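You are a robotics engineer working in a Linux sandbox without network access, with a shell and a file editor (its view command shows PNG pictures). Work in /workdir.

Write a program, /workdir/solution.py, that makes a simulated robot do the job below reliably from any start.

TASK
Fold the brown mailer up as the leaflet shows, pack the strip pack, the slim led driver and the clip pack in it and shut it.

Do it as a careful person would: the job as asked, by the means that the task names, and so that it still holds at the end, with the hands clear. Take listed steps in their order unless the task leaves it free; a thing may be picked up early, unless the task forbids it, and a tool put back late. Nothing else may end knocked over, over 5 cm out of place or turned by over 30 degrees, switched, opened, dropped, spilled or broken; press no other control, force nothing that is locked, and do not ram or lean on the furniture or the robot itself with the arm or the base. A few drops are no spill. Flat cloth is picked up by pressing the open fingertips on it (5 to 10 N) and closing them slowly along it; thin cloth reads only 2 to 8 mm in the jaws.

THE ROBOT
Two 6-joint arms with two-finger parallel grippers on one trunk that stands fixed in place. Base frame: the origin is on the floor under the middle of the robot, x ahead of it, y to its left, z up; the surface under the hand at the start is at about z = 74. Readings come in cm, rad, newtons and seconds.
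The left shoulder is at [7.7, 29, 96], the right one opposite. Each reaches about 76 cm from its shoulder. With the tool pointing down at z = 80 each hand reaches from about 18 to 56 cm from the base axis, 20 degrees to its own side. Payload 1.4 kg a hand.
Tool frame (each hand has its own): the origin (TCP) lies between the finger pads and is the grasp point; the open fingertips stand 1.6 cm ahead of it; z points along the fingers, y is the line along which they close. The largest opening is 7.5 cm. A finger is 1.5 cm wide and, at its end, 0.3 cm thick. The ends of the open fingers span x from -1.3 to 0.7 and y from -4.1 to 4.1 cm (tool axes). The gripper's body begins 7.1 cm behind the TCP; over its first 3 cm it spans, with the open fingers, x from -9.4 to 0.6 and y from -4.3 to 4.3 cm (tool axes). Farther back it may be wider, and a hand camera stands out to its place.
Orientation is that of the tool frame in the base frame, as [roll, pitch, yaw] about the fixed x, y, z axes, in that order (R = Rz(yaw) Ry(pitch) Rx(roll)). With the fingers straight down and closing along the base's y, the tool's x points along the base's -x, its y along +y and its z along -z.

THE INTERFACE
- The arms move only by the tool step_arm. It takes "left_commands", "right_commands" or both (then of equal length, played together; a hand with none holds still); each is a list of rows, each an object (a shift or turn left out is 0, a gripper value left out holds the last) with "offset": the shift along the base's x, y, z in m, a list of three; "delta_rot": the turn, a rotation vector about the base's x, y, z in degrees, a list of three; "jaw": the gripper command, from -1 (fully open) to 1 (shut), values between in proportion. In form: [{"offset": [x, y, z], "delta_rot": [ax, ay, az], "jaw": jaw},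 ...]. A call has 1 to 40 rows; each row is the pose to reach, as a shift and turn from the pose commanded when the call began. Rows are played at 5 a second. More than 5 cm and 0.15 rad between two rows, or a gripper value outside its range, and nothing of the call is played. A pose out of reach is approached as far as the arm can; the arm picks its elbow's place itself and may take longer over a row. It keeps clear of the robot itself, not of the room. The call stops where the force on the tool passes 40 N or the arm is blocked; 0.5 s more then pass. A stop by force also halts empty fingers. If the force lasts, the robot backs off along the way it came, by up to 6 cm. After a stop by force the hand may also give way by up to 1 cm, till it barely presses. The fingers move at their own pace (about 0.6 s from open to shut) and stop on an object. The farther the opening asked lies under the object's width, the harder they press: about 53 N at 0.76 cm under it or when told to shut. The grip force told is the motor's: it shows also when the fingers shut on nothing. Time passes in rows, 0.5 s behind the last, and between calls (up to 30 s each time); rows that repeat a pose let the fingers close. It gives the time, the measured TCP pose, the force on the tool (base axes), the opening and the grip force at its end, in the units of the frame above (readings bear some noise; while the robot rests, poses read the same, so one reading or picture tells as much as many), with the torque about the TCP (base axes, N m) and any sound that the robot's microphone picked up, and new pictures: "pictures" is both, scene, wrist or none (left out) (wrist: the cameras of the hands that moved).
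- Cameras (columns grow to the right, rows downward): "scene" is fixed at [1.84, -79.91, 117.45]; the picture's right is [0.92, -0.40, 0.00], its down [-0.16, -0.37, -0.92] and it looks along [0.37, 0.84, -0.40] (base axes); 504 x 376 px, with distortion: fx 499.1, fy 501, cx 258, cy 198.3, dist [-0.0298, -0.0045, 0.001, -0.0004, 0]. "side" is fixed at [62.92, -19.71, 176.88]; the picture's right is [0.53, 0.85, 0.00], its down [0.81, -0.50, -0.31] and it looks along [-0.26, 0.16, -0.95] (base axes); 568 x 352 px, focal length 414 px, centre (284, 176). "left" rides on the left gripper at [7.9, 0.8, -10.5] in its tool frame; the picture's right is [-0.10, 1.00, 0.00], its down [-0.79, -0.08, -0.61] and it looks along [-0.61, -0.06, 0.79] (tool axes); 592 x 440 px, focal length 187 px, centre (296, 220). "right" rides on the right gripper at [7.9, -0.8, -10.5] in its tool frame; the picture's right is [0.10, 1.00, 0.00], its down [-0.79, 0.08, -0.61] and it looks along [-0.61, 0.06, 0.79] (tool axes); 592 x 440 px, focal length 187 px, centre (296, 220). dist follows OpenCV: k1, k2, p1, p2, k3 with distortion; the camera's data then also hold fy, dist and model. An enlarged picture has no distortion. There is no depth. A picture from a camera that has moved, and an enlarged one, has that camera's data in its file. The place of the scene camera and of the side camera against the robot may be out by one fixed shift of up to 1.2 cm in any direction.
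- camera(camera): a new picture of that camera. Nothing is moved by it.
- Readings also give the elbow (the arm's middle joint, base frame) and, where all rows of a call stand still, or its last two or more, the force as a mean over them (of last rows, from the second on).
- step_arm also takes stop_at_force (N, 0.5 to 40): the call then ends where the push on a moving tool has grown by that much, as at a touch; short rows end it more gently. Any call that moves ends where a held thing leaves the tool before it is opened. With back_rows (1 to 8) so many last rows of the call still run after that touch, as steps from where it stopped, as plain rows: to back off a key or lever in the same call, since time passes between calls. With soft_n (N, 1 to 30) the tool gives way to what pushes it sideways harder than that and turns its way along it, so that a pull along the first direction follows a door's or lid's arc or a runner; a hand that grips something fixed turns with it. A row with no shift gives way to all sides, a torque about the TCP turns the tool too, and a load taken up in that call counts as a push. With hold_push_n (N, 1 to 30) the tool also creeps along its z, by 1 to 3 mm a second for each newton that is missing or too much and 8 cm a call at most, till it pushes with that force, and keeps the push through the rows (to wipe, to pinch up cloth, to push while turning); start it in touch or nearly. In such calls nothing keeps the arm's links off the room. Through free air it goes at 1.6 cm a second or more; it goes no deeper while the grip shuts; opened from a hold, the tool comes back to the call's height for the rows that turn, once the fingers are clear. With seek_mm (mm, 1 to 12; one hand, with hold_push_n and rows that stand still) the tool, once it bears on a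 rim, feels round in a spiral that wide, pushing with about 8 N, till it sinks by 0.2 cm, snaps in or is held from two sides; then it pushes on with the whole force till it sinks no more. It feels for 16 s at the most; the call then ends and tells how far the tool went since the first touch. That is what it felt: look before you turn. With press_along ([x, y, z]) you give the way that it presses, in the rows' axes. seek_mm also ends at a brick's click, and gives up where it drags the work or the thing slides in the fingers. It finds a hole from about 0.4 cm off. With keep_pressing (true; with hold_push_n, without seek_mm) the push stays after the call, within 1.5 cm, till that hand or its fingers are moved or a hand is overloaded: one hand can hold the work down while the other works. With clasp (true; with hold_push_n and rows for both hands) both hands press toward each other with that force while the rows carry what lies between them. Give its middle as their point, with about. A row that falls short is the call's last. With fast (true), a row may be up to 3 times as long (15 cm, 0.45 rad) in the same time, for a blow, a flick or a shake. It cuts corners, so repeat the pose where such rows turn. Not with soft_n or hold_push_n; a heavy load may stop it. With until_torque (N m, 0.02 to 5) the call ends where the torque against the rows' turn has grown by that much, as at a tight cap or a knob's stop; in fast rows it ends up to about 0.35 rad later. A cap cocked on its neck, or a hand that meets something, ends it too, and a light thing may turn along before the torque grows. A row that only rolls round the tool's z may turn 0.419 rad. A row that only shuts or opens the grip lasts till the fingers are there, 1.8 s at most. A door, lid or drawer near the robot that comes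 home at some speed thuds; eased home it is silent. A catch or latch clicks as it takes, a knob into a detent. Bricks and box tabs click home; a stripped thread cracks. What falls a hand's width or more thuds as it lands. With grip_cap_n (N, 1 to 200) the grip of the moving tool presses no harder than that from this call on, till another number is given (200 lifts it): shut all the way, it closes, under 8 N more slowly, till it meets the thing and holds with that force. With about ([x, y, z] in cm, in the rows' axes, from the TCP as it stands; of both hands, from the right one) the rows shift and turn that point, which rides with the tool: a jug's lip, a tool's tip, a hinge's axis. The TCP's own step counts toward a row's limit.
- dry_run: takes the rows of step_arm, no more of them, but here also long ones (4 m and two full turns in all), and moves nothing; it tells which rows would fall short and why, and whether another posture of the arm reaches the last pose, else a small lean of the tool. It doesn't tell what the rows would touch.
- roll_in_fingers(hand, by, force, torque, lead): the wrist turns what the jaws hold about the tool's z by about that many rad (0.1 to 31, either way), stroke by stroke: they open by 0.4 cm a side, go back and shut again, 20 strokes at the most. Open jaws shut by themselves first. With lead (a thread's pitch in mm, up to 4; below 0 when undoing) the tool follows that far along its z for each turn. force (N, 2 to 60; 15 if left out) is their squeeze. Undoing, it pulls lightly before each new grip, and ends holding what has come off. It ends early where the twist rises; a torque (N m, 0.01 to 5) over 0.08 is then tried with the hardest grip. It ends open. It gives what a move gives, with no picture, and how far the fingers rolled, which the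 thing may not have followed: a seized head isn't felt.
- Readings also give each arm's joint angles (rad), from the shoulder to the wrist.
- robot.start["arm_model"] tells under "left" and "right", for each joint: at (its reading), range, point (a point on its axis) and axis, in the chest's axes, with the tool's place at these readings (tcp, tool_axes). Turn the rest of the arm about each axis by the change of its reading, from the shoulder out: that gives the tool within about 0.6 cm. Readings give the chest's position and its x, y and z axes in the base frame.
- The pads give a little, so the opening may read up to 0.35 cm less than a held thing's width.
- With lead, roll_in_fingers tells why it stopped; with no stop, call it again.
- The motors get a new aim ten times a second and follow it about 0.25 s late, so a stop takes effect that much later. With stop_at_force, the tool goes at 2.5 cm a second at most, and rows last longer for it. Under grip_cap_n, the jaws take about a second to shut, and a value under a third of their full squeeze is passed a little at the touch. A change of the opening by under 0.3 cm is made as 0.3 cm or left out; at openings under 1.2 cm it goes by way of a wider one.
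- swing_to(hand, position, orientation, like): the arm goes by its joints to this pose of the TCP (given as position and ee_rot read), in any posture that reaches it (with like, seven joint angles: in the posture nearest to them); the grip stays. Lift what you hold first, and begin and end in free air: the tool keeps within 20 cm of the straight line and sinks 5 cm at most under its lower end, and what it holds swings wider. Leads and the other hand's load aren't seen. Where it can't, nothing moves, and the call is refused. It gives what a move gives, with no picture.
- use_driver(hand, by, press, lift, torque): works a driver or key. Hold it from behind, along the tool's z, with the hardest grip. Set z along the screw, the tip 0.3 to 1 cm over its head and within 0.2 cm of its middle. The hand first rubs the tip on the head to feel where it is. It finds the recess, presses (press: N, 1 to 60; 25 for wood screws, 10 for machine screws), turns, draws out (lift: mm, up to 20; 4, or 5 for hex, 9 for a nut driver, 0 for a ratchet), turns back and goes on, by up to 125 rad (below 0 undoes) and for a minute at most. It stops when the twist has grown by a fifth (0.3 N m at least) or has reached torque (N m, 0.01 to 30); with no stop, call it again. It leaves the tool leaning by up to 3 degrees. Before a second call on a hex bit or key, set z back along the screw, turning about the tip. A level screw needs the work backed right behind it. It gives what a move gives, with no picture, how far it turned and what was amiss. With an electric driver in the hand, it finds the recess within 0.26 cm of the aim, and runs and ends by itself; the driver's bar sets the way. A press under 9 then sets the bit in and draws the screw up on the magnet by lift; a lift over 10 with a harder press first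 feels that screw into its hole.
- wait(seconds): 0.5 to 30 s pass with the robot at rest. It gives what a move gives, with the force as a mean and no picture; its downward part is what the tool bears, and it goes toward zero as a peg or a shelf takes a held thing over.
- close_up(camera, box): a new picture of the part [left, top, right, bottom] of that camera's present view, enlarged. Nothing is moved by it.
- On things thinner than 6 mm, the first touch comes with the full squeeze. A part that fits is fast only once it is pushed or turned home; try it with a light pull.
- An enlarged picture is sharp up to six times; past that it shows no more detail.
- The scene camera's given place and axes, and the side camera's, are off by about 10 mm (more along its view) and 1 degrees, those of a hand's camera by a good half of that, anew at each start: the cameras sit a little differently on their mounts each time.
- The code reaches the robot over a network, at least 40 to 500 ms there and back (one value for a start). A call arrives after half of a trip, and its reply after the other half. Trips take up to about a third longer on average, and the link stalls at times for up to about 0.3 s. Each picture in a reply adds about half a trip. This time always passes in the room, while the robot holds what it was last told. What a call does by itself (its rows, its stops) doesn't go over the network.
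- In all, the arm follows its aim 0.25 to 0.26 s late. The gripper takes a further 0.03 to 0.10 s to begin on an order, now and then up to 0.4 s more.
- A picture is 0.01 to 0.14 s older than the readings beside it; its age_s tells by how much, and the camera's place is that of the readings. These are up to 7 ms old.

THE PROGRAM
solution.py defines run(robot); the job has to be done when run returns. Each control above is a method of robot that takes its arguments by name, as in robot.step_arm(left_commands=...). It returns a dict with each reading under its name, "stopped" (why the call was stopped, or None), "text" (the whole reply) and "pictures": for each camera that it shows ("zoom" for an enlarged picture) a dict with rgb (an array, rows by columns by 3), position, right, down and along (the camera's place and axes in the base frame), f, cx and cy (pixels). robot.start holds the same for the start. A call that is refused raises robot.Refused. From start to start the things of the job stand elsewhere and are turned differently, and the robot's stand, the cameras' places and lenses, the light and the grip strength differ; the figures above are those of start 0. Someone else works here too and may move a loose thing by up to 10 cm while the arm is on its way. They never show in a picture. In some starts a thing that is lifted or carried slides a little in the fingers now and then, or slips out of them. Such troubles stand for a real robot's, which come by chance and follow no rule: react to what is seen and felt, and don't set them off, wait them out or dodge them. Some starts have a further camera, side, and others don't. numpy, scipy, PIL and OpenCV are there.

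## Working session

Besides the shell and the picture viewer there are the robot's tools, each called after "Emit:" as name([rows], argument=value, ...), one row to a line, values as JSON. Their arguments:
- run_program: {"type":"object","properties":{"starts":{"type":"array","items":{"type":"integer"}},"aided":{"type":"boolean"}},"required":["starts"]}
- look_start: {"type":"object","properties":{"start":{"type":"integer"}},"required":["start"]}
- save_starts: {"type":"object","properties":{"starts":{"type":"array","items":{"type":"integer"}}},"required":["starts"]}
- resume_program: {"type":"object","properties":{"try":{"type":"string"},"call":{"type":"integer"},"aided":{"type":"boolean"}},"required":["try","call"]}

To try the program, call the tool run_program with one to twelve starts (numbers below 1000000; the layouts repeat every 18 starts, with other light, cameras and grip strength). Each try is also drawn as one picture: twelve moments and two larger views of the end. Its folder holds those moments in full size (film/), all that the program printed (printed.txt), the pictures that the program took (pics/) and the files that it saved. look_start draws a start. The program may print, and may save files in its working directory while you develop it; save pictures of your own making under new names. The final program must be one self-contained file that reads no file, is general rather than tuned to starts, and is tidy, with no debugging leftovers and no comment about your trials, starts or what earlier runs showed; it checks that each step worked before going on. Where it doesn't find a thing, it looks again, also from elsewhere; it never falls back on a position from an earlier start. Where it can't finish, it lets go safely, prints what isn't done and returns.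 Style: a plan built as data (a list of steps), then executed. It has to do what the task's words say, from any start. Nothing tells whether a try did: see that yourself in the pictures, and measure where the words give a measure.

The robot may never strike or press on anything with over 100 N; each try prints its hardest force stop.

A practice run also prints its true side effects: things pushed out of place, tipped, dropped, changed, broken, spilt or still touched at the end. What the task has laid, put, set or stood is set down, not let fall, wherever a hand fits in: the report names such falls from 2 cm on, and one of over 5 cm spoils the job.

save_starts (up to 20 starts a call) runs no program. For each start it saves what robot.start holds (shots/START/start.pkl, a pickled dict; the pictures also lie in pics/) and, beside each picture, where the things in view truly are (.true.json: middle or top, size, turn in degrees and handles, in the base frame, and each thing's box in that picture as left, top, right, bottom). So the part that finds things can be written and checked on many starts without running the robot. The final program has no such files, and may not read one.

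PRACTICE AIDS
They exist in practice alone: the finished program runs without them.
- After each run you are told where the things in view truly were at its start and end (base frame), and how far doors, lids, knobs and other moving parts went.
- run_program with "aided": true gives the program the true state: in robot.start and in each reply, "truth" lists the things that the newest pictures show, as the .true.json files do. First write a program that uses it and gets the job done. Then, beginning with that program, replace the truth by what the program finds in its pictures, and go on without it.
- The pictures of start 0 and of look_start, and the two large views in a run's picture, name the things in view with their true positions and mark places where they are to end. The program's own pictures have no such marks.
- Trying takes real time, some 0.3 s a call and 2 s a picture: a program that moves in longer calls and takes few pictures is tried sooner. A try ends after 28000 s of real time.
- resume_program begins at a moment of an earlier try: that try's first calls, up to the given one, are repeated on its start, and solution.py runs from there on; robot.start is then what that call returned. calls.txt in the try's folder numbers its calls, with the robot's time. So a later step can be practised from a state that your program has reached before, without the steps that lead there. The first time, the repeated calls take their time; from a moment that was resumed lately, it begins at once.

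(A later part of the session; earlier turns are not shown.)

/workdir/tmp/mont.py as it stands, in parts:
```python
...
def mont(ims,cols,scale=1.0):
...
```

```bash
cd /workdir; ./L
```

```text
/workdir/runs/009_start2/
state off by [0.0, 0.02, 0.02, 0.0, 0.01, 0.02, 0.01]
resumed /workdir/states/30.2_36.46_13.0_80.14_36.38_-6.84_80.1.pkl
  note #10: ["left hand out of reach, approached as far as the arm can: row 12 (row 12: the arm would meet the robot's body; short by 1.1 cm and 0.122 rad)"]
down #11 t=34.9 left [-11.59, 4.52, 0.33] lag [1.91, 0.52, -0.27] F [-1.1, -0.6, 2.3] right [3.35, -6.53, 0.04] lag [-0.15, -0.53, 0.34] F [-1.1, -1.7, 5.6] box [-0.0, 0.0, 0.1] -0.0 0 {}
table #12 t=36.1 left [-11.59, 4.67, 0.09] lag [1.91, 0.67, 0.19] F [-9.3, -4.1, 29.8] box [-0.0, 0.0, 0.2] -0.0 0 {}
push #13 t=37.8 left [-11.59, 4.87, -0.07] lag [0.96, 0.87, 0.03] F [-12.9, -6.7, 33.4] box [-0.0, 0.0, 0.2] -0.0 0 {}
lift 5 #14 t=39.4 left [-11.38, 4.73, 0.22] lag [1.0, 0.73, -0.26] F [-7.1, -2.5, 14.1] box [0.1, 0.0, 0.1] -0.0 0 {}
lift 10 #15 t=40.7 left [-10.61, 4.7, 0.53] lag [1.6, 0.7, -0.5] F [-1.3, -1.1, -0.6] box [0.2, 0.0, 0.1] -0.0 0 {}
lift 20 #16 t=42.4 left [-9.83, 4.47, 1.65] lag [1.9, 0.47, -0.42] F [-0.8, -0.3, -2.0] box [0.2, 0.0, 0.1] -0.0 0 {}
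lift 30 #19 t=44.9 left [-9.15, 4.48, 2.57] lag [1.94, 0.48, -0.4] F [-0.3, 0.3, -1.9] box [0.2, 0.0, 0.1] -0.0 0 {}
lift 45 #20 t=47.0 left [-7.92, 4.53, 3.7] lag [2.01, 0.53, -0.34] F [-1.1, -0.1, -1.1] box [0.2, 0.0, 0.1] -0.0 0 {}
at 60 #21 t=48.9 left [-6.72, 4.6, 3.95] lag [2.02, 0.6, -0.32] F [-0.5, -0.1, -1.5] box [0.2, 0.0, 0.1] -0.0 0 {}
let go #24 t=52.1 left [-12.0, 4.48, 3.6] lag [2.0, 0.48, -0.4] F [1.7, -0.9, -2.1] box [0.2, 0.0, 0.1] -0.0 0 {}
3 s #25 t=55.8 box [0.2, 0.0, 0.1] -0.0 0 {}
13 s #26 t=66.6 box [0.2, 0.0, 0.1] -0.0 0 {}
at 90 #28 t=71.7 left [-4.18, 4.55, 4.95] lag [2.12, 0.55, -0.18] F [-2.1, 1.1, 0.0] box [0.2, 0.0, 0.1] -0.0 0 {}
let go #31 t=76.1 left [-12.01, 4.52, 3.62] lag [1.99, 0.52, -0.38] F [2.6, -1.5, -0.9] box [0.1, 0.1, 0.1] -0.0 0 {}
3 s #32 t=79.8 box [0.1, 0.1, 0.1] -0.0 0 {}
13 s #33 t=90.5 box [0.1, 0.1, 0.1] -0.0 0 {}
at 120 #35 t=96.8 left [-1.69, 4.55, 4.48] lag [2.06, 0.55, -0.18] F [-1.4, 0.7, 1.4] box [0.1, 0.1, 0.1] -0.0 0 {}
let go #38 t=102.5 left [-12.0, 4.61, 3.63] lag [2.0, 0.61, -0.37] F [0.9, -3.5, -1.6] box [0.1, 0.1, 0.1] -0.0 0 {}
3 s #39 t=106.3 box [0.1, 0.1, 0.1] -0.0 0 {}
13 s #40 t=117.0 box [0.1, 0.1, 0.1] -0.0 0 {}
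at 150 #42 t=123.9 left [0.14, 4.68, 2.8] lag [1.91, 0.68, -0.18] F [-2.6, 0.9, 1.2] box [0.1, 0.1, 0.1] -0.0 0 {}
let go #45 t=130.7 left [-12.04, 4.54, 3.62] lag [1.96, 0.54, -0.38] F [2.2, -2.2, -1.4] box [0.1, 0.1, 0.1] -0.0 0 {}
3 s #46 t=134.5 box [0.1, 0.1, 0.1] -0.0 0 {}
13 s #47 t=145.2 box [0.1, 0.1, 0.1] -0.0 0 {}
at 170 #49 t=153.0 left [0.93, 4.69, 1.26] lag [1.97, 0.69, -0.14] F [-2.3, 0.8, 1.3] box [0.1, 0.1, 0.1] -0.0 0 {}
let go #52 t=160.6 left [-12.02, 4.44, 3.58] lag [1.98, 0.44, -0.42] F [1.4, -2.5, -1.6] box [0.1, 0.1, 0.1] -0.0 0 {}
3 s #53 t=164.4 box [0.1, 0.1, 0.1] -0.0 0 {}
13 s #54 t=175.1 box [0.1, 0.1, 0.1] -0.0 0 {}
```

```bash
cd /workdir; ls; ls dev states runs; cat dev/mot.py; cat dev/rig.py; cat solution.py
```

```text
L
dev
pics
runs
shots
solution.py
start0
states
tmp
dev:
__pycache__
calib.py
card.py
kin.py
mot.py
rig.py

runs:
002_start0
003_start0
004_start4
005_start4
006_start10
006_start15
006_start2
007_start2
008_start2
009_start2

states:
30.2_36.46_13.0_80.14_36.38_-6.84_80.1.pkl
import numpy as np, pickle
from kin import *
def read_pose(r,h): return pose(r[h+'_position'],Ro.from_euler('xyz',r[h+'_ee_rot']).as_matrix())
def read_q(r,h): return np.array(r[h+'_joint angles'])[[0,1,3,4,5,6]]
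def blend(A,B,t): return pose(A[:3,3]+t*(B[:3,3]-A[:3,3]),rot(t*rotvec(B[:3,:3]@A[:3,:3].T))@A[:3,:3])
def fmt(a,n=2): return np.round(np.asarray(a,float),n).tolist()
class Bot:
    def __init__(s,robot):
        s.robot=robot;s.r=robot.start;s.n=0
        s.cmd={h:read_pose(s.r,h) for h in SIDE};s.truth={};s.note(s.r);s.log=[]
    def note(s,r):
        for t in r.get('truth',[]): s.truth[t['name']]=t
        s.last={t['name']:t for t in r.get('truth',[])}
    def at(s,h): return read_pose(s.r,h)
    def call(s,name,**k):
        r=getattr(s.robot,name)(**k);s.n+=name!='dry_run' or 1;s.note(r)
        if 'left_position' in r:
            s.r=r
            odd=[l for l in r['text'].split('\n') if not l.startswith(('clock','left_','right_','chest','left joints','right joints'))]
            if odd: print('  note #%d:'%s.n,odd)
        return r
    def rows(s,paths,jaw=None,**k):
        """paths: hand -> list of poses, one per row"""
        n=len(next(iter(paths.values())));i=0
        while i<n:
            a={}
            for h,P in paths.items():
                C=s.cmd[h];rows=[]
                for T in P[i:i+40]:
                    d={'offset':((T[:3,3]-C[:3,3])/100).tolist(),'delta_rot':np.degrees(rotvec(T[:3,:3]@C[:3,:3].T)).tolist()}
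                    if jaw and h in jaw: d['jaw']=jaw[h]
                    rows.append(d)
                a[h+'_commands']=rows
            r=s.call('step_arm',**a,**k)
            if r['stopped']:
                print('  stopped:',r['stopped'])
                for h in paths: s.cmd[h]=s.at(h)
                return r
            for h,P in paths.items(): s.cmd[h]=P[min(i+40,n)-1]
            i+=40
        return r
    def move(s,step=2.5,turn=0.12,jaw=None,hold=0,opts={},**way):
        """way: hand -> pose or list of poses (same count for both hands)"""
        way={h:([w] if np.ndim(w)==2 else list(w)) for h,w in way.items()}
        paths={h:[] for h in way};cur={h:s.cmd[h] for h in way}
        for i in range(len(next(iter(way.values())))):
            n=1
            for h in way:
                A,B=cur[h],way[h][i]
                n=max(n,int(np.ceil(np.linalg.norm(B[:3,3]-A[:3,3])/step-1e-6)),int(np.ceil(np.linalg.norm(rotvec(B[:3,:3]@A[:3,:3].T))/turn-1e-6)))
            for h in way:
                paths[h]+=[blend(cur[h],way[h][i],(k+1)/n) for k in range(n)];cur[h]=way[h][i]
        for h in way:
            paths[h]+=[paths[h][-1]]*hold
            m=min(margin(h,T) for T in paths[h])
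            if m<0: print('  !! out of range',h,round(m,2),fmt(paths[h][-1][:3,3]))
        return s.rows(paths,jaw,**opts)
    def cam(s,c):
        return s.call('camera',camera=c)['pictures'][c]
    def zoom(s,c,box):
        return s.call('close_up',camera=c,box=[int(b) for b in box])['pictures']['zoom']
    def show(s,tag,h):
        T=s.at(h);C=s.cmd[h]
        print(tag,f"#{s.n} t={s.r['clock']}",h,'p',fmt(T[:3,3]),'err',fmt(T[:3,3]-C[:3,3]),fmt(np.degrees(rotvec(T[:3,:3]@C[:3,:3].T)),1),'F',s.r.get(h+'_mean force',s.r[h+'_force']),'w',s.r[h+'_width'],s.r.get('sound',''))
    def angles(s):
        return {n.replace('brown mailer ',''):t['now'] for n,t in s.last.items() if 'now' in t}
def project(c,P):
    d=np.asarray(P,float)-c['position'];z=d@c['along']
    return np.stack([c['cx']+c['f']*(d@c['right'])/z,c['cy']+c.get('fy',c['f'])*(d@c['down'])/z],-1)
def zoom_on(b,cam,P,size):
    c=b.robot.start['pictures'][cam] if cam in b.robot.start['pictures'] else b.cam(cam)
    H,W=c['rgb'].shape[:2];x,y=project(c,P);w=max(c['f']*size/np.linalg.norm(np.asarray(P)-c['position']),W/6.);h=w*H/W
    w=min(w,W);h=min(h,H)
    x=np.clip(x,w/2,W-w/2);y=np.clip(y,h/2,H-h/2)
    return b.zoom(cam,[x-w/2,y-h/2,x+w/2,y+h/2])
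DOWN=frame([0,0,-1],[-1,0,0])
"""development rig: calibrated motion in the true frame, logging to a file, saved states"""
import os,pickle,numpy as np
from mot import *
from calib import *
import builtins
def log(*a):
    with open('log.txt','a') as f: builtins.print(*a,file=f)
import mot; mot.print=log
END=np.array([0.08,0,1.6])   # middle of the shut fingers' end
def tool(p,z,x,at=END):
    R=frame(z,x);return pose(np.asarray(p,float)-R@np.asarray(at,float),R)
def lean(az,tilt):
    """pointing direction: tilt degrees from straight down, toward azimuth az"""
    a,t=np.radians([az,tilt]);return np.array([np.sin(t)*np.cos(a),np.sin(t)*np.sin(a),-np.cos(t)])
def hz(az): return np.array([np.cos(np.radians(az)),np.sin(np.radians(az)),0])
class Rig(Bot):
    def __init__(s,robot):
        super().__init__(robot)
        s.resumed=s.r['clock']>0
        num=lambda k:np.array([float(a) for a in k.split('_')])
        if s.resumed:
            key='/workdir/states/'+min(os.listdir('/workdir/states'),key=lambda f:np.abs(num(f[:-4])-num(s.key())).sum())
            log('state off by',fmt(num(os.path.basename(key)[:-4])-num(s.key())))
            s.__dict__.update(pickle.load(open(key,'rb')));log('resumed',key)
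    def key(s): return '_'.join(str(v) for v in [s.r['clock'],*s.r['left_position'],*s.r['right_position']])
    def save(s,tag):
        s.call('wait',seconds=.5)
        os.makedirs('/workdir/states',exist_ok=True)
        pickle.dump({k:v for k,v in s.__dict__.items() if k not in('robot','r','resumed')},open('/workdir/states/%s.pkl'%s.key(),'wb'))
        log('SAVED',tag,'call',s.n,'t',s.r['clock'])
    def calibrate(s):
        s.B=base_from(s.truth);c=s.B[:3,3];s.start=None
        s.cal={h:ArmCal(h,inv(s.at(h))@View(s.r['pictures'][h]).T) for h in SIDE};views=[];tips=[]
        poses=[(0,14,14,0,10,0),(6,12,7,-50,35,60),(-2,17,5,-80,40,-50),(8,10,12,-20,25,-60),(2,13,6,-10,5,60),(10,17,9,-60,45,10),(0,10,4,-40,20,-10)]
        s.move(**{h:pose([c[0],SIDE[h]*16,92],DOWN) for h in SIDE})
        for k,(u,v,z,az,tilt,roll) in enumerate(poses):
            way={h:pose([c[0]+u,c[1]*.5+g*v,74+z+2],rot(np.cross([0,0,-1],hz(g*az))*np.radians(tilt))@rot([0,0,g*np.radians(roll)])@DOWN) for h,g in SIDE.items()}
            r=s.move(**way,hold=2,step=4,turn=.145,opts={'pictures':'wrist'})
            for h in SIDE:
                v=View(r['pictures'][h]);cal=s.cal[h];q=ik(h,v.T@inv(cal.X0))
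                C,n,med,H,_=fit_flat(v,s.B,cal.true_q(q)@cal.X,reach=(40,30,20,12,8,6,4,3,3))
                if n>120 and med<.35: views.append((h,q,inv(s.B)@C,weight(H)))
                t=find_tips(v,v.T@inv(cal.X),r[h+'_width']) if k>2 else None
                if t is not None: tips.append((h,r[h+'_width'],(t-v.c)/v.f))
                log('cal',h,n,round(med,2),None if t is None else fmt(t,1))
            res,_=solve(s.cal,views,tips,s.B,True)
        log('residuals',fmt(np.linalg.norm(res,axis=1),1))
        for h in SIDE: log(h,fmt(s.cal[h].x[:3]),fmt(np.degrees(s.cal[h].x[3:12])),fmt(s.cal[h].x[12:15]))
    def go(s,step=2.5,turn=.12,jaw=None,hold=0,opts={},**way):
        """like move, but the poses are true ones in the frame of the mailer's base (z from the table)"""
        W=s.W();way={h:([w] if np.ndim(w)==2 else list(w)) for h,w in way.items()}
        return s.move(step,turn,jaw,hold,opts,**{h:[s.cal[h].told(W@T) for T in w] for h,w in way.items()})
    def W(s): return s.B@pose([0,0,-TH/2])
    def now(s,h): return inv(s.W())@s.cal[h].true(s.at(h))
    def aim(s,h): return inv(s.W())@s.cal[h].true(s.cmd[h])
    def tell(s,tag,*hands):
        out=[tag,f"#{s.n} t={s.r['clock']}"]
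        for h in hands:
            p=apply(s.now(h),END);out+=[h,fmt(p),'lag',fmt(p-apply(s.aim(h),END)),'F',fmt(s.W()[:3,:3].T@s.r.get(h+'_mean force',s.r[h+'_force']),1)]
        m=s.last.get('brown mailer')
        if m: out+=['box',fmt(apply(inv(s.W()),m['centre']),1),round(m['yaw']+90-np.degrees(np.arctan2(s.B[1,0],s.B[0,0])),0),m['tilt']]
        log(*out,{short(k):round(v) for k,v in s.angles().items() if abs(v)>=1.5})
def short(n): return n.replace('left ','L').replace('right ','R').replace(' wall','').replace('front ear','fe').replace('back ear','be').replace('wall top','top').replace('lid wing','wing').replace(' flap','')
def shifted(T,d): return pose(T[:3,3]+d,T[:3,:3])
import sys;sys.path.insert(0,'/workdir/dev')
from rig import *
def run(robot):
    b=Rig(robot)
    H=lambda z:tool([3.5,-6,z],lean(80,25),hz(180))
    F=lambda u,z,t=20:tool([u,4,z],lean(0,t),hz(90))
    b.go(left=F(-13.5,6),right=H(4),jaw={'left':1,'right':1})
    b.go(left=F(-13.5,.6),right=H(-.3),hold=1);b.tell('down','left','right')
    b.go(left=F(-13.5,-.1),hold=1);b.tell('table','left')
    b.go(left=F(-12.55,-.1),step=.3,hold=1);b.tell('push','left')
    R=6.75
    for th in (5,10,20,30,45):
        a=np.radians(th);b.go(left=F(-5.9-(R-.15-th*.02)*np.cos(a),(R-th*.02)*np.sin(a)-.1),step=.3,hold=1);b.tell('lift %d'%th,'left')
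        if th==20: zoom_on(b,'scene',apply(b.W(),[-10,4,2]),20)
    def P(th,r=5.,off=.4):
        a=np.radians(th);return F(-5.9-r*np.cos(a)-off*np.sin(a),.135+r*np.sin(a)-off*np.cos(a))
    for top in (60,90,120,150,170):
        b.go(left=[P(t) for t in range(45,top+1,5)],step=1,hold=2);b.tell('at %d'%top,'left')
        zoom_on(b,'scene',apply(b.W(),[-5,0,2]),40)
        b.go(left=[P(t) for t in range(top,44,-5)]+[F(-14,4)],step=1,hold=0);b.tell('let go','left')
        b.call('wait',seconds=3);b.tell('3 s')
        b.call('wait',seconds=10);b.tell('13 s')
        b.go(left=[F(-14,.6),F(-12,.6)] if top<100 else F(-12,3))
```

```bash
cd /workdir; cat dev/kin.py; cat dev/card.py; cat dev/calib.py
```

```text
import numpy as np
from scipy.spatial.transform import Rotation as Ro
SIDE={'left':1,'right':-1}
LO=np.array([-2.583,-1.535,0.035,-1.535,0.035,-2.059]);HI=np.array([3.019,2.059,3.054,1.535,3.106,2.059])
def rot(v):
    v=np.asarray(v,float);a=np.sqrt(v@v)
    if a<1e-12: return np.eye(3)
    x,y,z=v/a;K=np.array([[0,-z,y],[z,0,-x],[-y,x,0]])
    return np.eye(3)+np.sin(a)*K+(1-np.cos(a))*K@K
def rotvec(R): return Ro.from_matrix(R).as_rotvec()
def pose(p=(0,0,0),R=None):
    T=np.eye(4);T[:3,3]=p
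    if R is not None:T[:3,:3]=R
    return T
def inv(T):
    R=T[:3,:3].T;return pose(-R@T[:3,3],R)
def hinge(p,v):
    R=rot(v);p=np.asarray(p,float);return pose(p-R@p,R)
def apply(T,P): return np.asarray(P,float)@T[:3,:3].T+T[:3,3]
def unit(v): v=np.asarray(v,float);return v/np.linalg.norm(v)
def chain(hand):
    s=SIDE[hand];y=30.*s
    P=np.array([[6,y,92],[8,y,96],[8,y,122.4],[32.5,y,128.4],[39.9,y,128.4],[43.43,y,128.4]])
    A=np.array([[0,0,-s],[0,1,0],[0,1,0],[0,1,0],[0,0,s],[-s,0,0]],float)
    return P,A,pose([56.53,y,124.0],np.array([[0,0,1],[0,1,0],[-1,0,0.]]))
Q0=np.array([0,0,np.pi/2,0,np.pi/2,0])
def fk(hand,q,full=False):
    P,A,E=chain(hand);T=np.eye(4);ps=[];ax=[]
    for j in range(6):
        ps.append(apply(T,P[j]));ax.append(T[:3,:3]@A[j])
        T=T@hinge(P[j],A[j]*(q[j]-Q0[j]))
    return (T@E,np.array(ps),np.array(ax)) if full else T@E
def ik(hand,T):
    """joint angles (may lie outside the ranges), or None when too far"""
    s=SIDE[hand];x,z=T[:3,0],T[:3,2]
    W=T[:3,3]-16.63*z-4.4*x-[6,30*s,96]
    az=np.arctan2(W[1],W[0]);e=np.array([np.cos(az),np.sin(az),0]);n=np.array([-e[1],e[0],0])
    yaw=np.arcsin(np.clip(z@n,-1,1));pitch=np.arctan2(-z[2],z@e)
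    if pitch<-1.5: pitch+=2*np.pi
    r=W@e-2-7.4*np.cos(pitch);h=W[2]+7.4*np.sin(pitch)
    L1,L2=26.4,np.hypot(24.5,6);d=np.hypot(r,h)
    if d>=L1+L2-1e-6 or d<3: return None
    q2=np.arctan2(r,h)-np.arccos((L1**2+d*d-L2**2)/(2*L1*d))
    bend=np.pi-np.arccos((L1**2+L2**2-d*d)/(2*L1*L2))
    q3=bend+np.arctan2(6,24.5)
    q4=pitch-q2-(q3-np.pi/2)
    x0=-np.sin(pitch)*e-np.cos(pitch)*np.array([0,0,1.])
    roll=np.arctan2(np.cross(x0,x)@z,x0@x)
    return np.array([-s*az,q2,q3,q4,np.pi/2+s*yaw,-s*roll])
def margin(hand,T):
    q=ik(hand,T)
    return -9 if q is None else float(np.min(np.minimum(q-LO,HI-q)))
def frame(z,x):
    z=unit(z);x=np.asarray(x,float);x=unit(x-(x@z)*z)
    return np.stack([x,np.cross(z,x),z],1)
if __name__=='__main__':
    rng=np.random.default_rng(0)
    for h in SIDE:
        e=0
        for i in range(300):
            q=rng.uniform([-1,-.5,.6,-1.4,.3,-2],[1,1.2,2.2,1.4,2.8,2]);T=fk(h,q);q2=ik(h,T)
            if np.abs(q2-q).max()>1e-6: e+=1
        print(e)
    print(fk('left',[0.54227, 0.27786, 1.61879, 1.24058, 1.56591, 0.53809]))
import numpy as np, cv2
from kin import *
TH=0.27
def _mirror(poly,su,sv): return [(su*u,sv*v) for u,v in poly]
def _both(half): return half+[(u,-v) for u,v in half[::-1]]
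def build():
    """name -> (parent, hinge point, hinge axis, outline) in the flat blank's frame"""
    P={'base':(None,None,None,[(5.9,9.84),(-5.9,9.84),(-5.9,-9.84),(5.9,-9.84)])}
    P['front']=('base',(-5.9,0),(0,1),_both([(-11.6,0.01),(-11.73,.5),(-12.1,.9),(-12.65,1.05),(-12.65,9.6),(-5.9,9.6)]))
    P['back']=('base',(5.9,0),(0,-1),_both([(12.7,9.6),(5.9,9.6)]))
    P['lid']=('back',(12.66,0),(0,-1),_both([(24.2,8.8),(12.66,8.8)]))
    P['tuck']=('lid',(24.15,0),(0,-1),_both([(30.3,6.1),(30.13,6.95),(29.65,7.65),(28.95,8.13),(28.1,8.3),(24.15,8.3)]))
    ear=[(6.3,9.49),(6.3,14.7),(6.65,15.05),(10.9,15.05),(12.25,12.6),(12.45,9.49)]
    wing=[(13.05,8.7),(13.15,9.7),(13.55,10.7),(14.2,11.65),(15.15,12.65),(16.4,13.6),(17.9,14.55),(21.55,14.55),(23.55,8.7)]
    for h,s in SIDE.items():
        P[h+' front ear']=('front',(0,s*9.49),(s,0),_mirror(ear,-1,s))
        P[h+' back ear']=('back',(0,s*9.49),(s,0),_mirror(ear,1,s))
        P[h+' wing']=('lid',(0,s*8.7),(s,0),_mirror(wing,1,s))
        P[h+' outer']=('base',(0,s*9.84),(s,0),_mirror([(6.08,9.84),(6.08,16.62),(-6.08,16.62),(-6.08,9.84)],1,s))
        P[h+' top']=(h+' outer',(0,s*16.53),(s,0),_mirror([(5.68,16.53),(5.66,17.21),(-5.66,17.21),(-5.68,16.53)],1,s))
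        P[h+' inner']=(h+' top',(0,s*17.21),(s,0),_mirror([(5.66,17.21),(5.33,23.83),(-5.33,23.83),(-5.66,17.21)],1,s))
    return P
PANELS=build();NAMES=list(PANELS);IDX={n:i for i,n in enumerate(NAMES)}
SLOTS=[[(a*1.92,s*9.02),(a*4.36,s*9.02),(a*4.36,s*9.46),(a*1.92,s*9.46)] for a in(1,-1) for s in(1,-1)]
def frames(B,ang):
    """pose of every panel; B is the base's (mid-plane), ang in degrees by name"""
    F={}
    for n,(par,p,a,_) in PANELS.items():
        F[n]=B if par is None else F[par]@hinge([*p,0],np.array([*a,0.])*np.radians(ang.get(n,0)))
    return F
def inside(poly,uv):
    poly=np.asarray(poly);a=poly[:,None];b=np.roll(poly,-1,0)[:,None];x,y=uv[None,:,0],uv[None,:,1]
    cross=(a[...,1]>y)!=(b[...,1]>y)
    with np.errstate(all='ignore'): xs=a[...,0]+(y-a[...,1])*(b[...,0]-a[...,0])/(b[...,1]-a[...,1])
    return (cross&(x<xs)).sum(0)%2==1
def samples(gap=0.5):
    """points on the outlines: panel, place, outward normal, and whether the edge is a cut (1) or a crease (0)"""
    out=[]
    def walk(i,poly,sign):
        poly=np.array(poly,float);area=np.sum(poly[:,0]*np.roll(poly[:,1],-1)-poly[:,1]*np.roll(poly[:,0],-1))
        for a,b in zip(poly,np.roll(poly,-1,0)):
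            L=np.linalg.norm(b-a);t=(b-a)/L;nrm=sign*np.sign(area)*np.array([t[1],-t[0]]);k=int(round(L/gap))
            for j in range(k): out.append([i,*(a+(b-a)*(j+.5)/k),*nrm,1 if sign>0 else 2])
    for n in NAMES: walk(IDX[n],PANELS[n][3],1)
    for s in SLOTS: walk(0,s,-1)
    S=np.array(out);probe=S[:,1:3]+0.06*S[:,3:5]
    for n in NAMES:
        S[inside(PANELS[n][3],probe)&(S[:,0]!=IDX[n])&(S[:,5]==1),5]=0
    return S
S=samples()
class View:
    def __init__(s,pic):
        s.rgb=pic['rgb'];s.T=pose(pic['position'],np.stack([pic['right'],pic['down'],pic['along']],1))
        u,_,v=np.linalg.svd(s.T[:3,:3]);s.T[:3,:3]=u@v
        s.f=np.array([pic['f'],pic.get('fy',pic['f'])]);s.c=np.array([pic['cx'],pic['cy']])-.5;s.dist=np.array(pic.get('dist',np.zeros(5)),float)
        im=s.rgb.astype(np.float32);s.lum=im.mean(2)
        s.warm=im[...,0]-im[...,2];s.hue=s.warm/(s.lum+8)
    def pix(s,P,T=None):
        d=apply(inv(s.T if T is None else T),P);z=np.maximum(d[...,2:],.5);x=d[...,:2]/z
        if s.dist.any():
            k1,k2,p1,p2,_=s.dist;r=np.minimum((x*x).sum(-1,keepdims=True),2);a,b=x[...,:1],x[...,1:]
            x=x*(1+k1*r+k2*r*r)+np.concatenate([2*p1*a*b+p2*(r+2*a*a),p1*(r+2*b*b)+2*p2*a*b],-1)
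        return x*s.f+s.c
    def get(s,im,px):
        px=px.astype(np.float32);sh=px.shape[:-1];px=px.reshape(-1,sh[-1],2) if len(sh)>1 else px[None]
        return cv2.remap(im,px[...,0],px[...,1],cv2.INTER_LINEAR,borderValue=np.nan).reshape(sh)
def twist(x): return pose(x[:3],rot(x[3:6]))
def fit_flat(v,B,T,reach=(25,16,10,6,4,3,3),dbg=False):
    """true camera pose from the flat blank's outline"""
    E=S[S[:,5]>0];gapedge=(np.abs(np.abs(E[:,1])-6.2)<.25)&(np.abs(E[:,2])<15.1)&(np.abs(E[:,2])>9.4)&(E[:,5]==1)
    E=E[~gapedge]
    P=apply(B,np.c_[E[:,1:3],np.full(len(E),TH/2)]);Tn=np.c_[-E[:,4],E[:,3],0*E[:,0]]@B[:3,:3].T;Nn=np.c_[E[:,3:5],0*E[:,0]]@B[:3,:3].T
    x=np.zeros(6);prior=1/np.array([2,2,2,.1,.1,.1])
    for R in reach:
        C=T@twist(x);p=v.pix(P,C);t=v.pix(P+.05*Tn,C)-p;t/=np.linalg.norm(t,axis=1,keepdims=True)+1e-9
        n=np.c_[t[:,1],-t[:,0]];o=((v.pix(P+.05*Nn,C)-p)*n).sum(1);n*=np.sign(o)[:,None]
        k=np.arange(-R-3,R+3.01,.5);q=p[:,None]+k[None,:,None]*n[:,None]
        w=v.get(v.warm,q);l=v.get(v.lum,q);h=v.get(v.hue,q)
        g=w[:,4:-8]-w[:,8:-4];kk=k[6:-6]
        ok=(h[:,:-12]>.33)&(h[:,12:]<h[:,:-12]-.17)&(l[:,12:]>.33*l[:,:-12])
        slot=E[:,5]==2;ok[slot]=(h[slot,:-12]>.33)&(R<=4)&(np.abs(o[slot,None])*20*.44>3)
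        g=np.where(ok&np.isfinite(g),g,0);sc=g*np.exp(-.5*(kk/R)**2);j=np.clip(sc.argmax(1),1,len(kk)-2);i=np.arange(len(j))
        a,b,c=g[i,j-1],g[i,j],g[i,j+1];d=kk[j]+.5*np.clip(.5*(a-c)/np.minimum(a-2*b+c,-1e-6),-.5,.5)
        use=(b>12)&(apply(inv(C),P)[:,2]>2)
        tgt=(p*n).sum(1)+d;Pu,nu,tu=P[use],n[use],tgt[use]
        f=lambda y:(v.pix(Pu,T@twist(y))*nu).sum(1)-tu
        for it in range(3):
            r=f(x);J=np.stack([(f(x+1e-5*e)-r)/1e-5 for e in np.eye(6)],1);W=1/(1+(r/(R/5))**2)/(R/3)**2
            H=J.T@(J*W[:,None])+np.diag(prior**2);x=x-np.linalg.solve(H,J.T@(W*r)+prior**2*x)
    r=f(x);return T@twist(x),int((np.abs(r)<1).sum()),float(np.median(np.abs(r))),H,(np.nonzero(use)[0],r,E)
def draw(v,F,T=None,scale=1):
    im=cv2.resize(v.rgb[...,::-1],None,fx=scale,fy=scale,interpolation=cv2.INTER_CUBIC).copy()
    for n in NAMES:
        E=S[S[:,0]==IDX[n]];P=apply(F[n],np.c_[E[:,1:3],np.full(len(E),TH/2)])
        for (x,y),z in zip((v.pix(P,T)+.5)*scale-.5,apply(inv(v.T if T is None else T),P)[:,2]):
            if z>1 and abs(x)<5000 and abs(y)<5000: cv2.circle(im,(int(round(x)),int(round(y))),1,(255,0,0),-1)
    return im
def true_base(s):
    import json,glob
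    T={}
    for f in glob.glob(f'/workdir/shots/{s%18}/pics/*.true.json'):
        for t in json.load(open(f))['things']: T[t['name']]=t
    return base_from(T)
def base_from(T):
    ref={'front wall':(-5.9,0),'back wall':(5.9,0),'lid':(12.66,0)}
    for h,s in SIDE.items(): ref.update({h+' outer wall':(0,s*9.84),h+' wall top':(0,s*16.53),h+' inner wall':(0,s*17.21),h+' front ear':(-9.32,s*9.49),h+' back ear':(9.32,s*9.49)})
    A=[(0,0)];Q=[T['brown mailer']['centre'][:2]]
    for k,p in ref.items():
        if 'brown mailer '+k in T: A.append(p);Q.append(T['brown mailer '+k]['pivot'][:2])
    A=np.array(A)@[1,1j];Q=np.array(Q)@[1,1j];a=np.angle(np.sum((Q-Q.mean())*np.conj(A-A.mean())));c=Q.mean()-A.mean()*np.exp(1j*a)
    return pose([c.real,c.imag,74+TH/2],rot([0,0,a]))
import numpy as np, cv2
from kin import *
from card import *
from scipy.optimize import least_squares
TIP=np.array([0.42,0.16,1.6])   # the corner of a fingertip that the hand's camera sees foremost
def find_tips(v,T,width):
    """pixels of the two fingertips' ends; T is the tool pose that goes with the view"""
    out=[];K=4
    for s in (-1,1):
        y=s*(width/2+TIP[1]);p=v.pix(apply(T,[TIP[0],y,TIP[2]]));back=v.pix(apply(T,[TIP[0],y+s*.2,TIP[2]-2.5]))
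        L=np.linalg.norm(back-p);d=(back-p)/L;n=np.array([-d[1],d[0]]);R=1.1*L
        a=np.arange(-R,1.6*R,1/K*L/25);c=np.arange(-R,R,1/K*L/25)
        px=p+a[:,None,None]*d+c[None,:,None]*n;im=v.get(v.lum,px)
        if not np.isfinite(im).all(): return None
        dark=np.percentile(im[-len(a)//6:],8);light=np.median(im[:len(a)//3])
        if light<1.6*dark+10: return None
        _,lab=cv2.connectedComponents((im<(dark+light)/2).astype(np.uint8));k=np.bincount(lab[-1][lab[-1]>0]).argmax()
        ys,xs=np.nonzero(lab==k);top=ys.min()
        if top==0: return None
        out.append(p+a[top]*d+c[xs[(ys>top+K)&(ys<top+3*K)]].mean()*n)
    return np.array(out)
class ArmCal:
    SIG=np.r_[[1.5,1.,.6],[.012]*3,[.015]*3,[.06]*3,[.6,.6,.9],[.012]*3]
    def __init__(s,hand,X0): s.hand=hand;s.X0=X0;s.set(np.zeros(18))
    def set(s,x):
        s.x=x;o=pose([6,30*SIDE[s.hand],92]);s.base=o@twist(x[:6])@inv(o);s.dq=x[6:12];s.X=s.X0@twist(x[12:18])
    def true_q(s,q): return s.base@fk(s.hand,q+s.dq)
    def true(s,T): return s.true_q(ik(s.hand,T))
    def joints(s,T):
        q=ik(s.hand,inv(s.base)@T);return None if q is None else q-s.dq
    def margin(s,T):
        q=s.joints(T);return -9 if q is None else float(np.min(np.minimum(q-LO,HI-q)))
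    def told(s,T): return fk(s.hand,s.joints(T))
def solve(cals,views,tips,B,fixB=False):
    """views: (hand, q, camera pose in the blank's frame, weight matrix); tips: (hand, width, directions)"""
    hs=list(cals);N=18*len(hs)
    def res(x,parts=False):
        Bx=B@twist([x[N],x[N+1],0,0,0,x[N+2]]);r=[]
        for i,h in enumerate(hs): cals[h].set(x[18*i:18*i+18])
        for h,q,C,L in views:
            e=inv(Bx@C)@cals[h].true_q(q)@cals[h].X;r.append(L@np.r_[e[:3,3],rotvec(e[:3,:3])])
        if parts: return np.array(r),Bx
        r=[a/(1+a@a/40)**.25 for a in r]
        for h,w,d in tips:
            P=apply(inv(cals[h].X),[[TIP[0],s*(w/2+TIP[1]),TIP[2]] for s in(-1,1)]);r.append((P[:,:2]/P[:,2:]-d).ravel()/.0015)
        return np.concatenate(r+[x[18*i:18*i+18]/ArmCal.SIG for i in range(len(hs))]+[x[N:]/(1e-3 if fixB else 10)])
    x=least_squares(res,np.r_[np.concatenate([cals[h].x for h in hs]),0,0,0],max_nfev=8).x
    return res(x,True)
def weight(H):
    """whitening of a view's pose error: the fit's own doubt plus that of the arm"""
    cov=np.linalg.inv(H)+np.diag([.05**2]*3+[.003**2]*3)
    return np.linalg.cholesky(np.linalg.inv(cov)).T
```

View /workdir/start0/pics/000_scene.png

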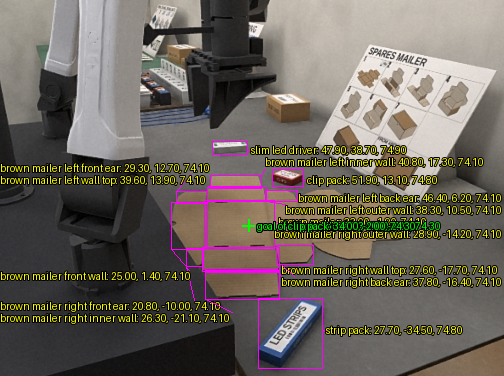

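```bash
cd /workdir; ls runs/002_start0/pics runs/003_start0/pics tmp runs/009_start2; cat runs/009_start2/calls.txt | head -30; cat runs/009_start2/log.txt | cut -c1-250; cat tmp/mont.py; cat L
```

```text
runs/002_start0/pics:
000_left.json
000_left.png
000_right.json
000_right.png
000_scene.json
000_scene.png
000_side.json
000_side.png
001_zoom.json
001_zoom.png
002_zoom.json
002_zoom.png
003_zoom.json
003_zoom.png
004_zoom.json
004_zoom.png
005_zoom.json
005_zoom.png
006_zoom.json
006_zoom.png
007_zoom.json
007_zoom.png

runs/003_start0/pics:
000_left.json
000_left.png
000_right.json
000_right.png
000_scene.json
000_scene.png
000_side.json
000_side.png
005_zoom.json
005_zoom.png
006_zoom.json
006_zoom.png
007_zoom.json
007_zoom.png
008_zoom.json
008_zoom.png
009_left.json
009_left.png
009_scene.json
009_scene.png

runs/009_start2:
calls.txt
film
film.png
log.txt
pics
printed.txt
solution.py

tmp:
a.png
b.png
c.png
cal1.pkl
cal1.py
cal2.py
cal3.py
cal4.py
mont.py
rect.py
1 4.3 s step_arm
2 5.8 s step_arm
3 9.3 s step_arm
4 13.8 s step_arm
5 16.5 s step_arm
6 21.5 s step_arm
7 25.0 s step_arm
8 28.0 s step_arm
9 30.2 s wait
10 33.4 s step_arm
11 34.9 s step_arm
12 36.1 s step_arm
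13 37.8 s step_arm
14 39.4 s step_arm
15 40.7 s step_arm
16 42.4 s step_arm
17 42.6 s camera
18 43.0 s close_up
19 44.9 s step_arm
20 47.0 s step_arm
21 48.9 s step_arm
22 49.1 s camera
23 49.5 s close_up
24 52.1 s step_arm
25 55.8 s wait
26 66.6 s wait
27 67.9 s step_arm
28 71.7 s step_arm
29 71.9 s camera
30 72.2 s close_up
state off by [0.0, 0.02, 0.02, 0.0, 0.01, 0.02, 0.01]
resumed /workdir/states/30.2_36.46_13.0_80.14_36.38_-6.84_80.1.pkl
  note #10: ["left hand out of reach, approached as far as the arm can: row 12 (row 12: the arm would meet the robot's body; short by 1.1 cm and 0.122 rad)"]
down #11 t=34.9 left [-11.59, 4.52, 0.33] lag [1.91, 0.52, -0.27] F [-1.1, -0.6, 2.3] right [3.35, -6.53, 0.04] lag [-0.15, -0.53, 0.34] F [-1.1, -1.7, 5.6] box [-0.0, 0.0, 0.1] -0.0 0 {}
table #12 t=36.1 left [-11.59, 4.67, 0.09] lag [1.91, 0.67, 0.19] F [-9.3, -4.1, 29.8] box [-0.0, 0.0, 0.2] -0.0 0 {}
push #13 t=37.8 left [-11.59, 4.87, -0.07] lag [0.96, 0.87, 0.03] F [-12.9, -6.7, 33.4] box [-0.0, 0.0, 0.2] -0.0 0 {}
lift 5 #14 t=39.4 left [-11.38, 4.73, 0.22] lag [1.0, 0.73, -0.26] F [-7.1, -2.5, 14.1] box [0.1, 0.0, 0.1] -0.0 0 {}
lift 10 #15 t=40.7 left [-10.61, 4.7, 0.53] lag [1.6, 0.7, -0.5] F [-1.3, -1.1, -0.6] box [0.2, 0.0, 0.1] -0.0 0 {}
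lift 20 #16 t=42.4 left [-9.83, 4.47, 1.65] lag [1.9, 0.47, -0.42] F [-0.8, -0.3, -2.0] box [0.2, 0.0, 0.1] -0.0 0 {}
lift 30 #19 t=44.9 left [-9.15, 4.48, 2.57] lag [1.94, 0.48, -0.4] F [-0.3, 0.3, -1.9] box [0.2, 0.0, 0.1] -0.0 0 {}
lift 45 #20 t=47.0 left [-7.92, 4.53, 3.7] lag [2.01, 0.53, -0.34] F [-1.1, -0.1, -1.1] box [0.2, 0.0, 0.1] -0.0 0 {}
at 60 #21 t=48.9 left [-6.72, 4.6, 3.95] lag [2.02, 0.6, -0.32] F [-0.5, -0.1, -1.5] box [0.2, 0.0, 0.1] -0.0 0 {}
let go #24 t=52.1 left [-12.0, 4.48, 3.6] lag [2.0, 0.48, -0.4] F [1.7, -0.9, -2.1] box [0.2, 0.0, 0.1] -0.0 0 {}
3 s #25 t=55.8 box [0.2, 0.0, 0.1] -0.0 0 {}
13 s #26 t=66.6 box [0.2, 0.0, 0.1] -0.0 0 {}
at 90 #28 t=71.7 left [-4.18, 4.55, 4.95] lag [2.12, 0.55, -0.18] F [-2.1, 1.1, 0.0] box [0.2, 0.0, 0.1] -0.0 0 {}
let go #31 t=76.1 left [-12.01, 4.52, 3.62] lag [1.99, 0.52, -0.38] F [2.6, -1.5, -0.9] box [0.1, 0.1, 0.1] -0.0 0 {}
3 s #32 t=79.8 box [0.1, 0.1, 0.1] -0.0 0 {}
13 s #33 t=90.5 box [0.1, 0.1, 0.1] -0.0 0 {}
at 120 #35 t=96.8 left [-1.69, 4.55, 4.48] lag [2.06, 0.55, -0.18] F [-1.4, 0.7, 1.4] box [0.1, 0.1, 0.1] -0.0 0 {}
let go #38 t=102.5 left [-12.0, 4.61, 3.63] lag [2.0, 0.61, -0.37] F [0.9, -3.5, -1.6] box [0.1, 0.1, 0.1] -0.0 0 {}
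3 s #39 t=106.3 box [0.1, 0.1, 0.1] -0.0 0 {}
13 s #40 t=117.0 box [0.1, 0.1, 0.1] -0.0 0 {}
at 150 #42 t=123.9 left [0.14, 4.68, 2.8] lag [1.91, 0.68, -0.18] F [-2.6, 0.9, 1.2] box [0.1, 0.1, 0.1] -0.0 0 {}
let go #45 t=130.7 left [-12.04, 4.54, 3.62] lag [1.96, 0.54, -0.38] F [2.2, -2.2, -1.4] box [0.1, 0.1, 0.1] -0.0 0 {}
3 s #46 t=134.5 box [0.1, 0.1, 0.1] -0.0 0 {}
13 s #47 t=145.2 box [0.1, 0.1, 0.1] -0.0 0 {}
at 170 #49 t=153.0 left [0.93, 4.69, 1.26] lag [1.97, 0.69, -0.14] F [-2.3, 0.8, 1.3] box [0.1, 0.1, 0.1] -0.0 0 {}
let go #52 t=160.6 left [-12.02, 4.44, 3.58] lag [1.98, 0.44, -0.42] F [1.4, -2.5, -1.6] box [0.1, 0.1, 0.1] -0.0 0 {}
3 s #53 t=164.4 box [0.1, 0.1, 0.1] -0.0 0 {}
13 s #54 t=175.1 box [0.1, 0.1, 0.1] -0.0 0 {}
import sys,pickle,numpy as np,cv2
def mont(ims,cols,scale=1.0):
    h=max(i.shape[0] for i in ims);w=max(i.shape[1] for i in ims)
    rows=(len(ims)+cols-1)//cols
    M=np.zeros((rows*h,cols*w,3),np.uint8)
    for k,i in enumerate(ims):
        M[(k//cols)*h:(k//cols)*h+i.shape[0],(k%cols)*w:(k%cols)*w+i.shape[1]]=i
    if scale!=1: M=cv2.resize(M,None,fx=scale,fy=scale,interpolation=cv2.INTER_AREA if scale<1 else cv2.INTER_CUBIC)
    return M
#!/bin/bash
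# show the log of the newest run(s)
d=$(ls -dt /workdir/runs/*/ | head -1); echo $d; cat $d/log.txt | cut -c1-${1:-260}
```

```bash
cd /workdir; python3 -c "
import cv2,sys
sys.path.insert(0,'tmp')
from mont import mont
ims=[cv2.imread('runs/002_start0/pics/00%d_zoom.png'%i) for i in range(1,8)]
print([i.shape for i in ims])
cv2.imwrite('tmp/a.png',mont(ims[:4],2,0.8))
"
```

```text
[(376, 504, 3), (376, 504, 3), (376, 504, 3), (376, 504, 3), (376, 504, 3), (352, 568, 3), (352, 568, 3)]
```

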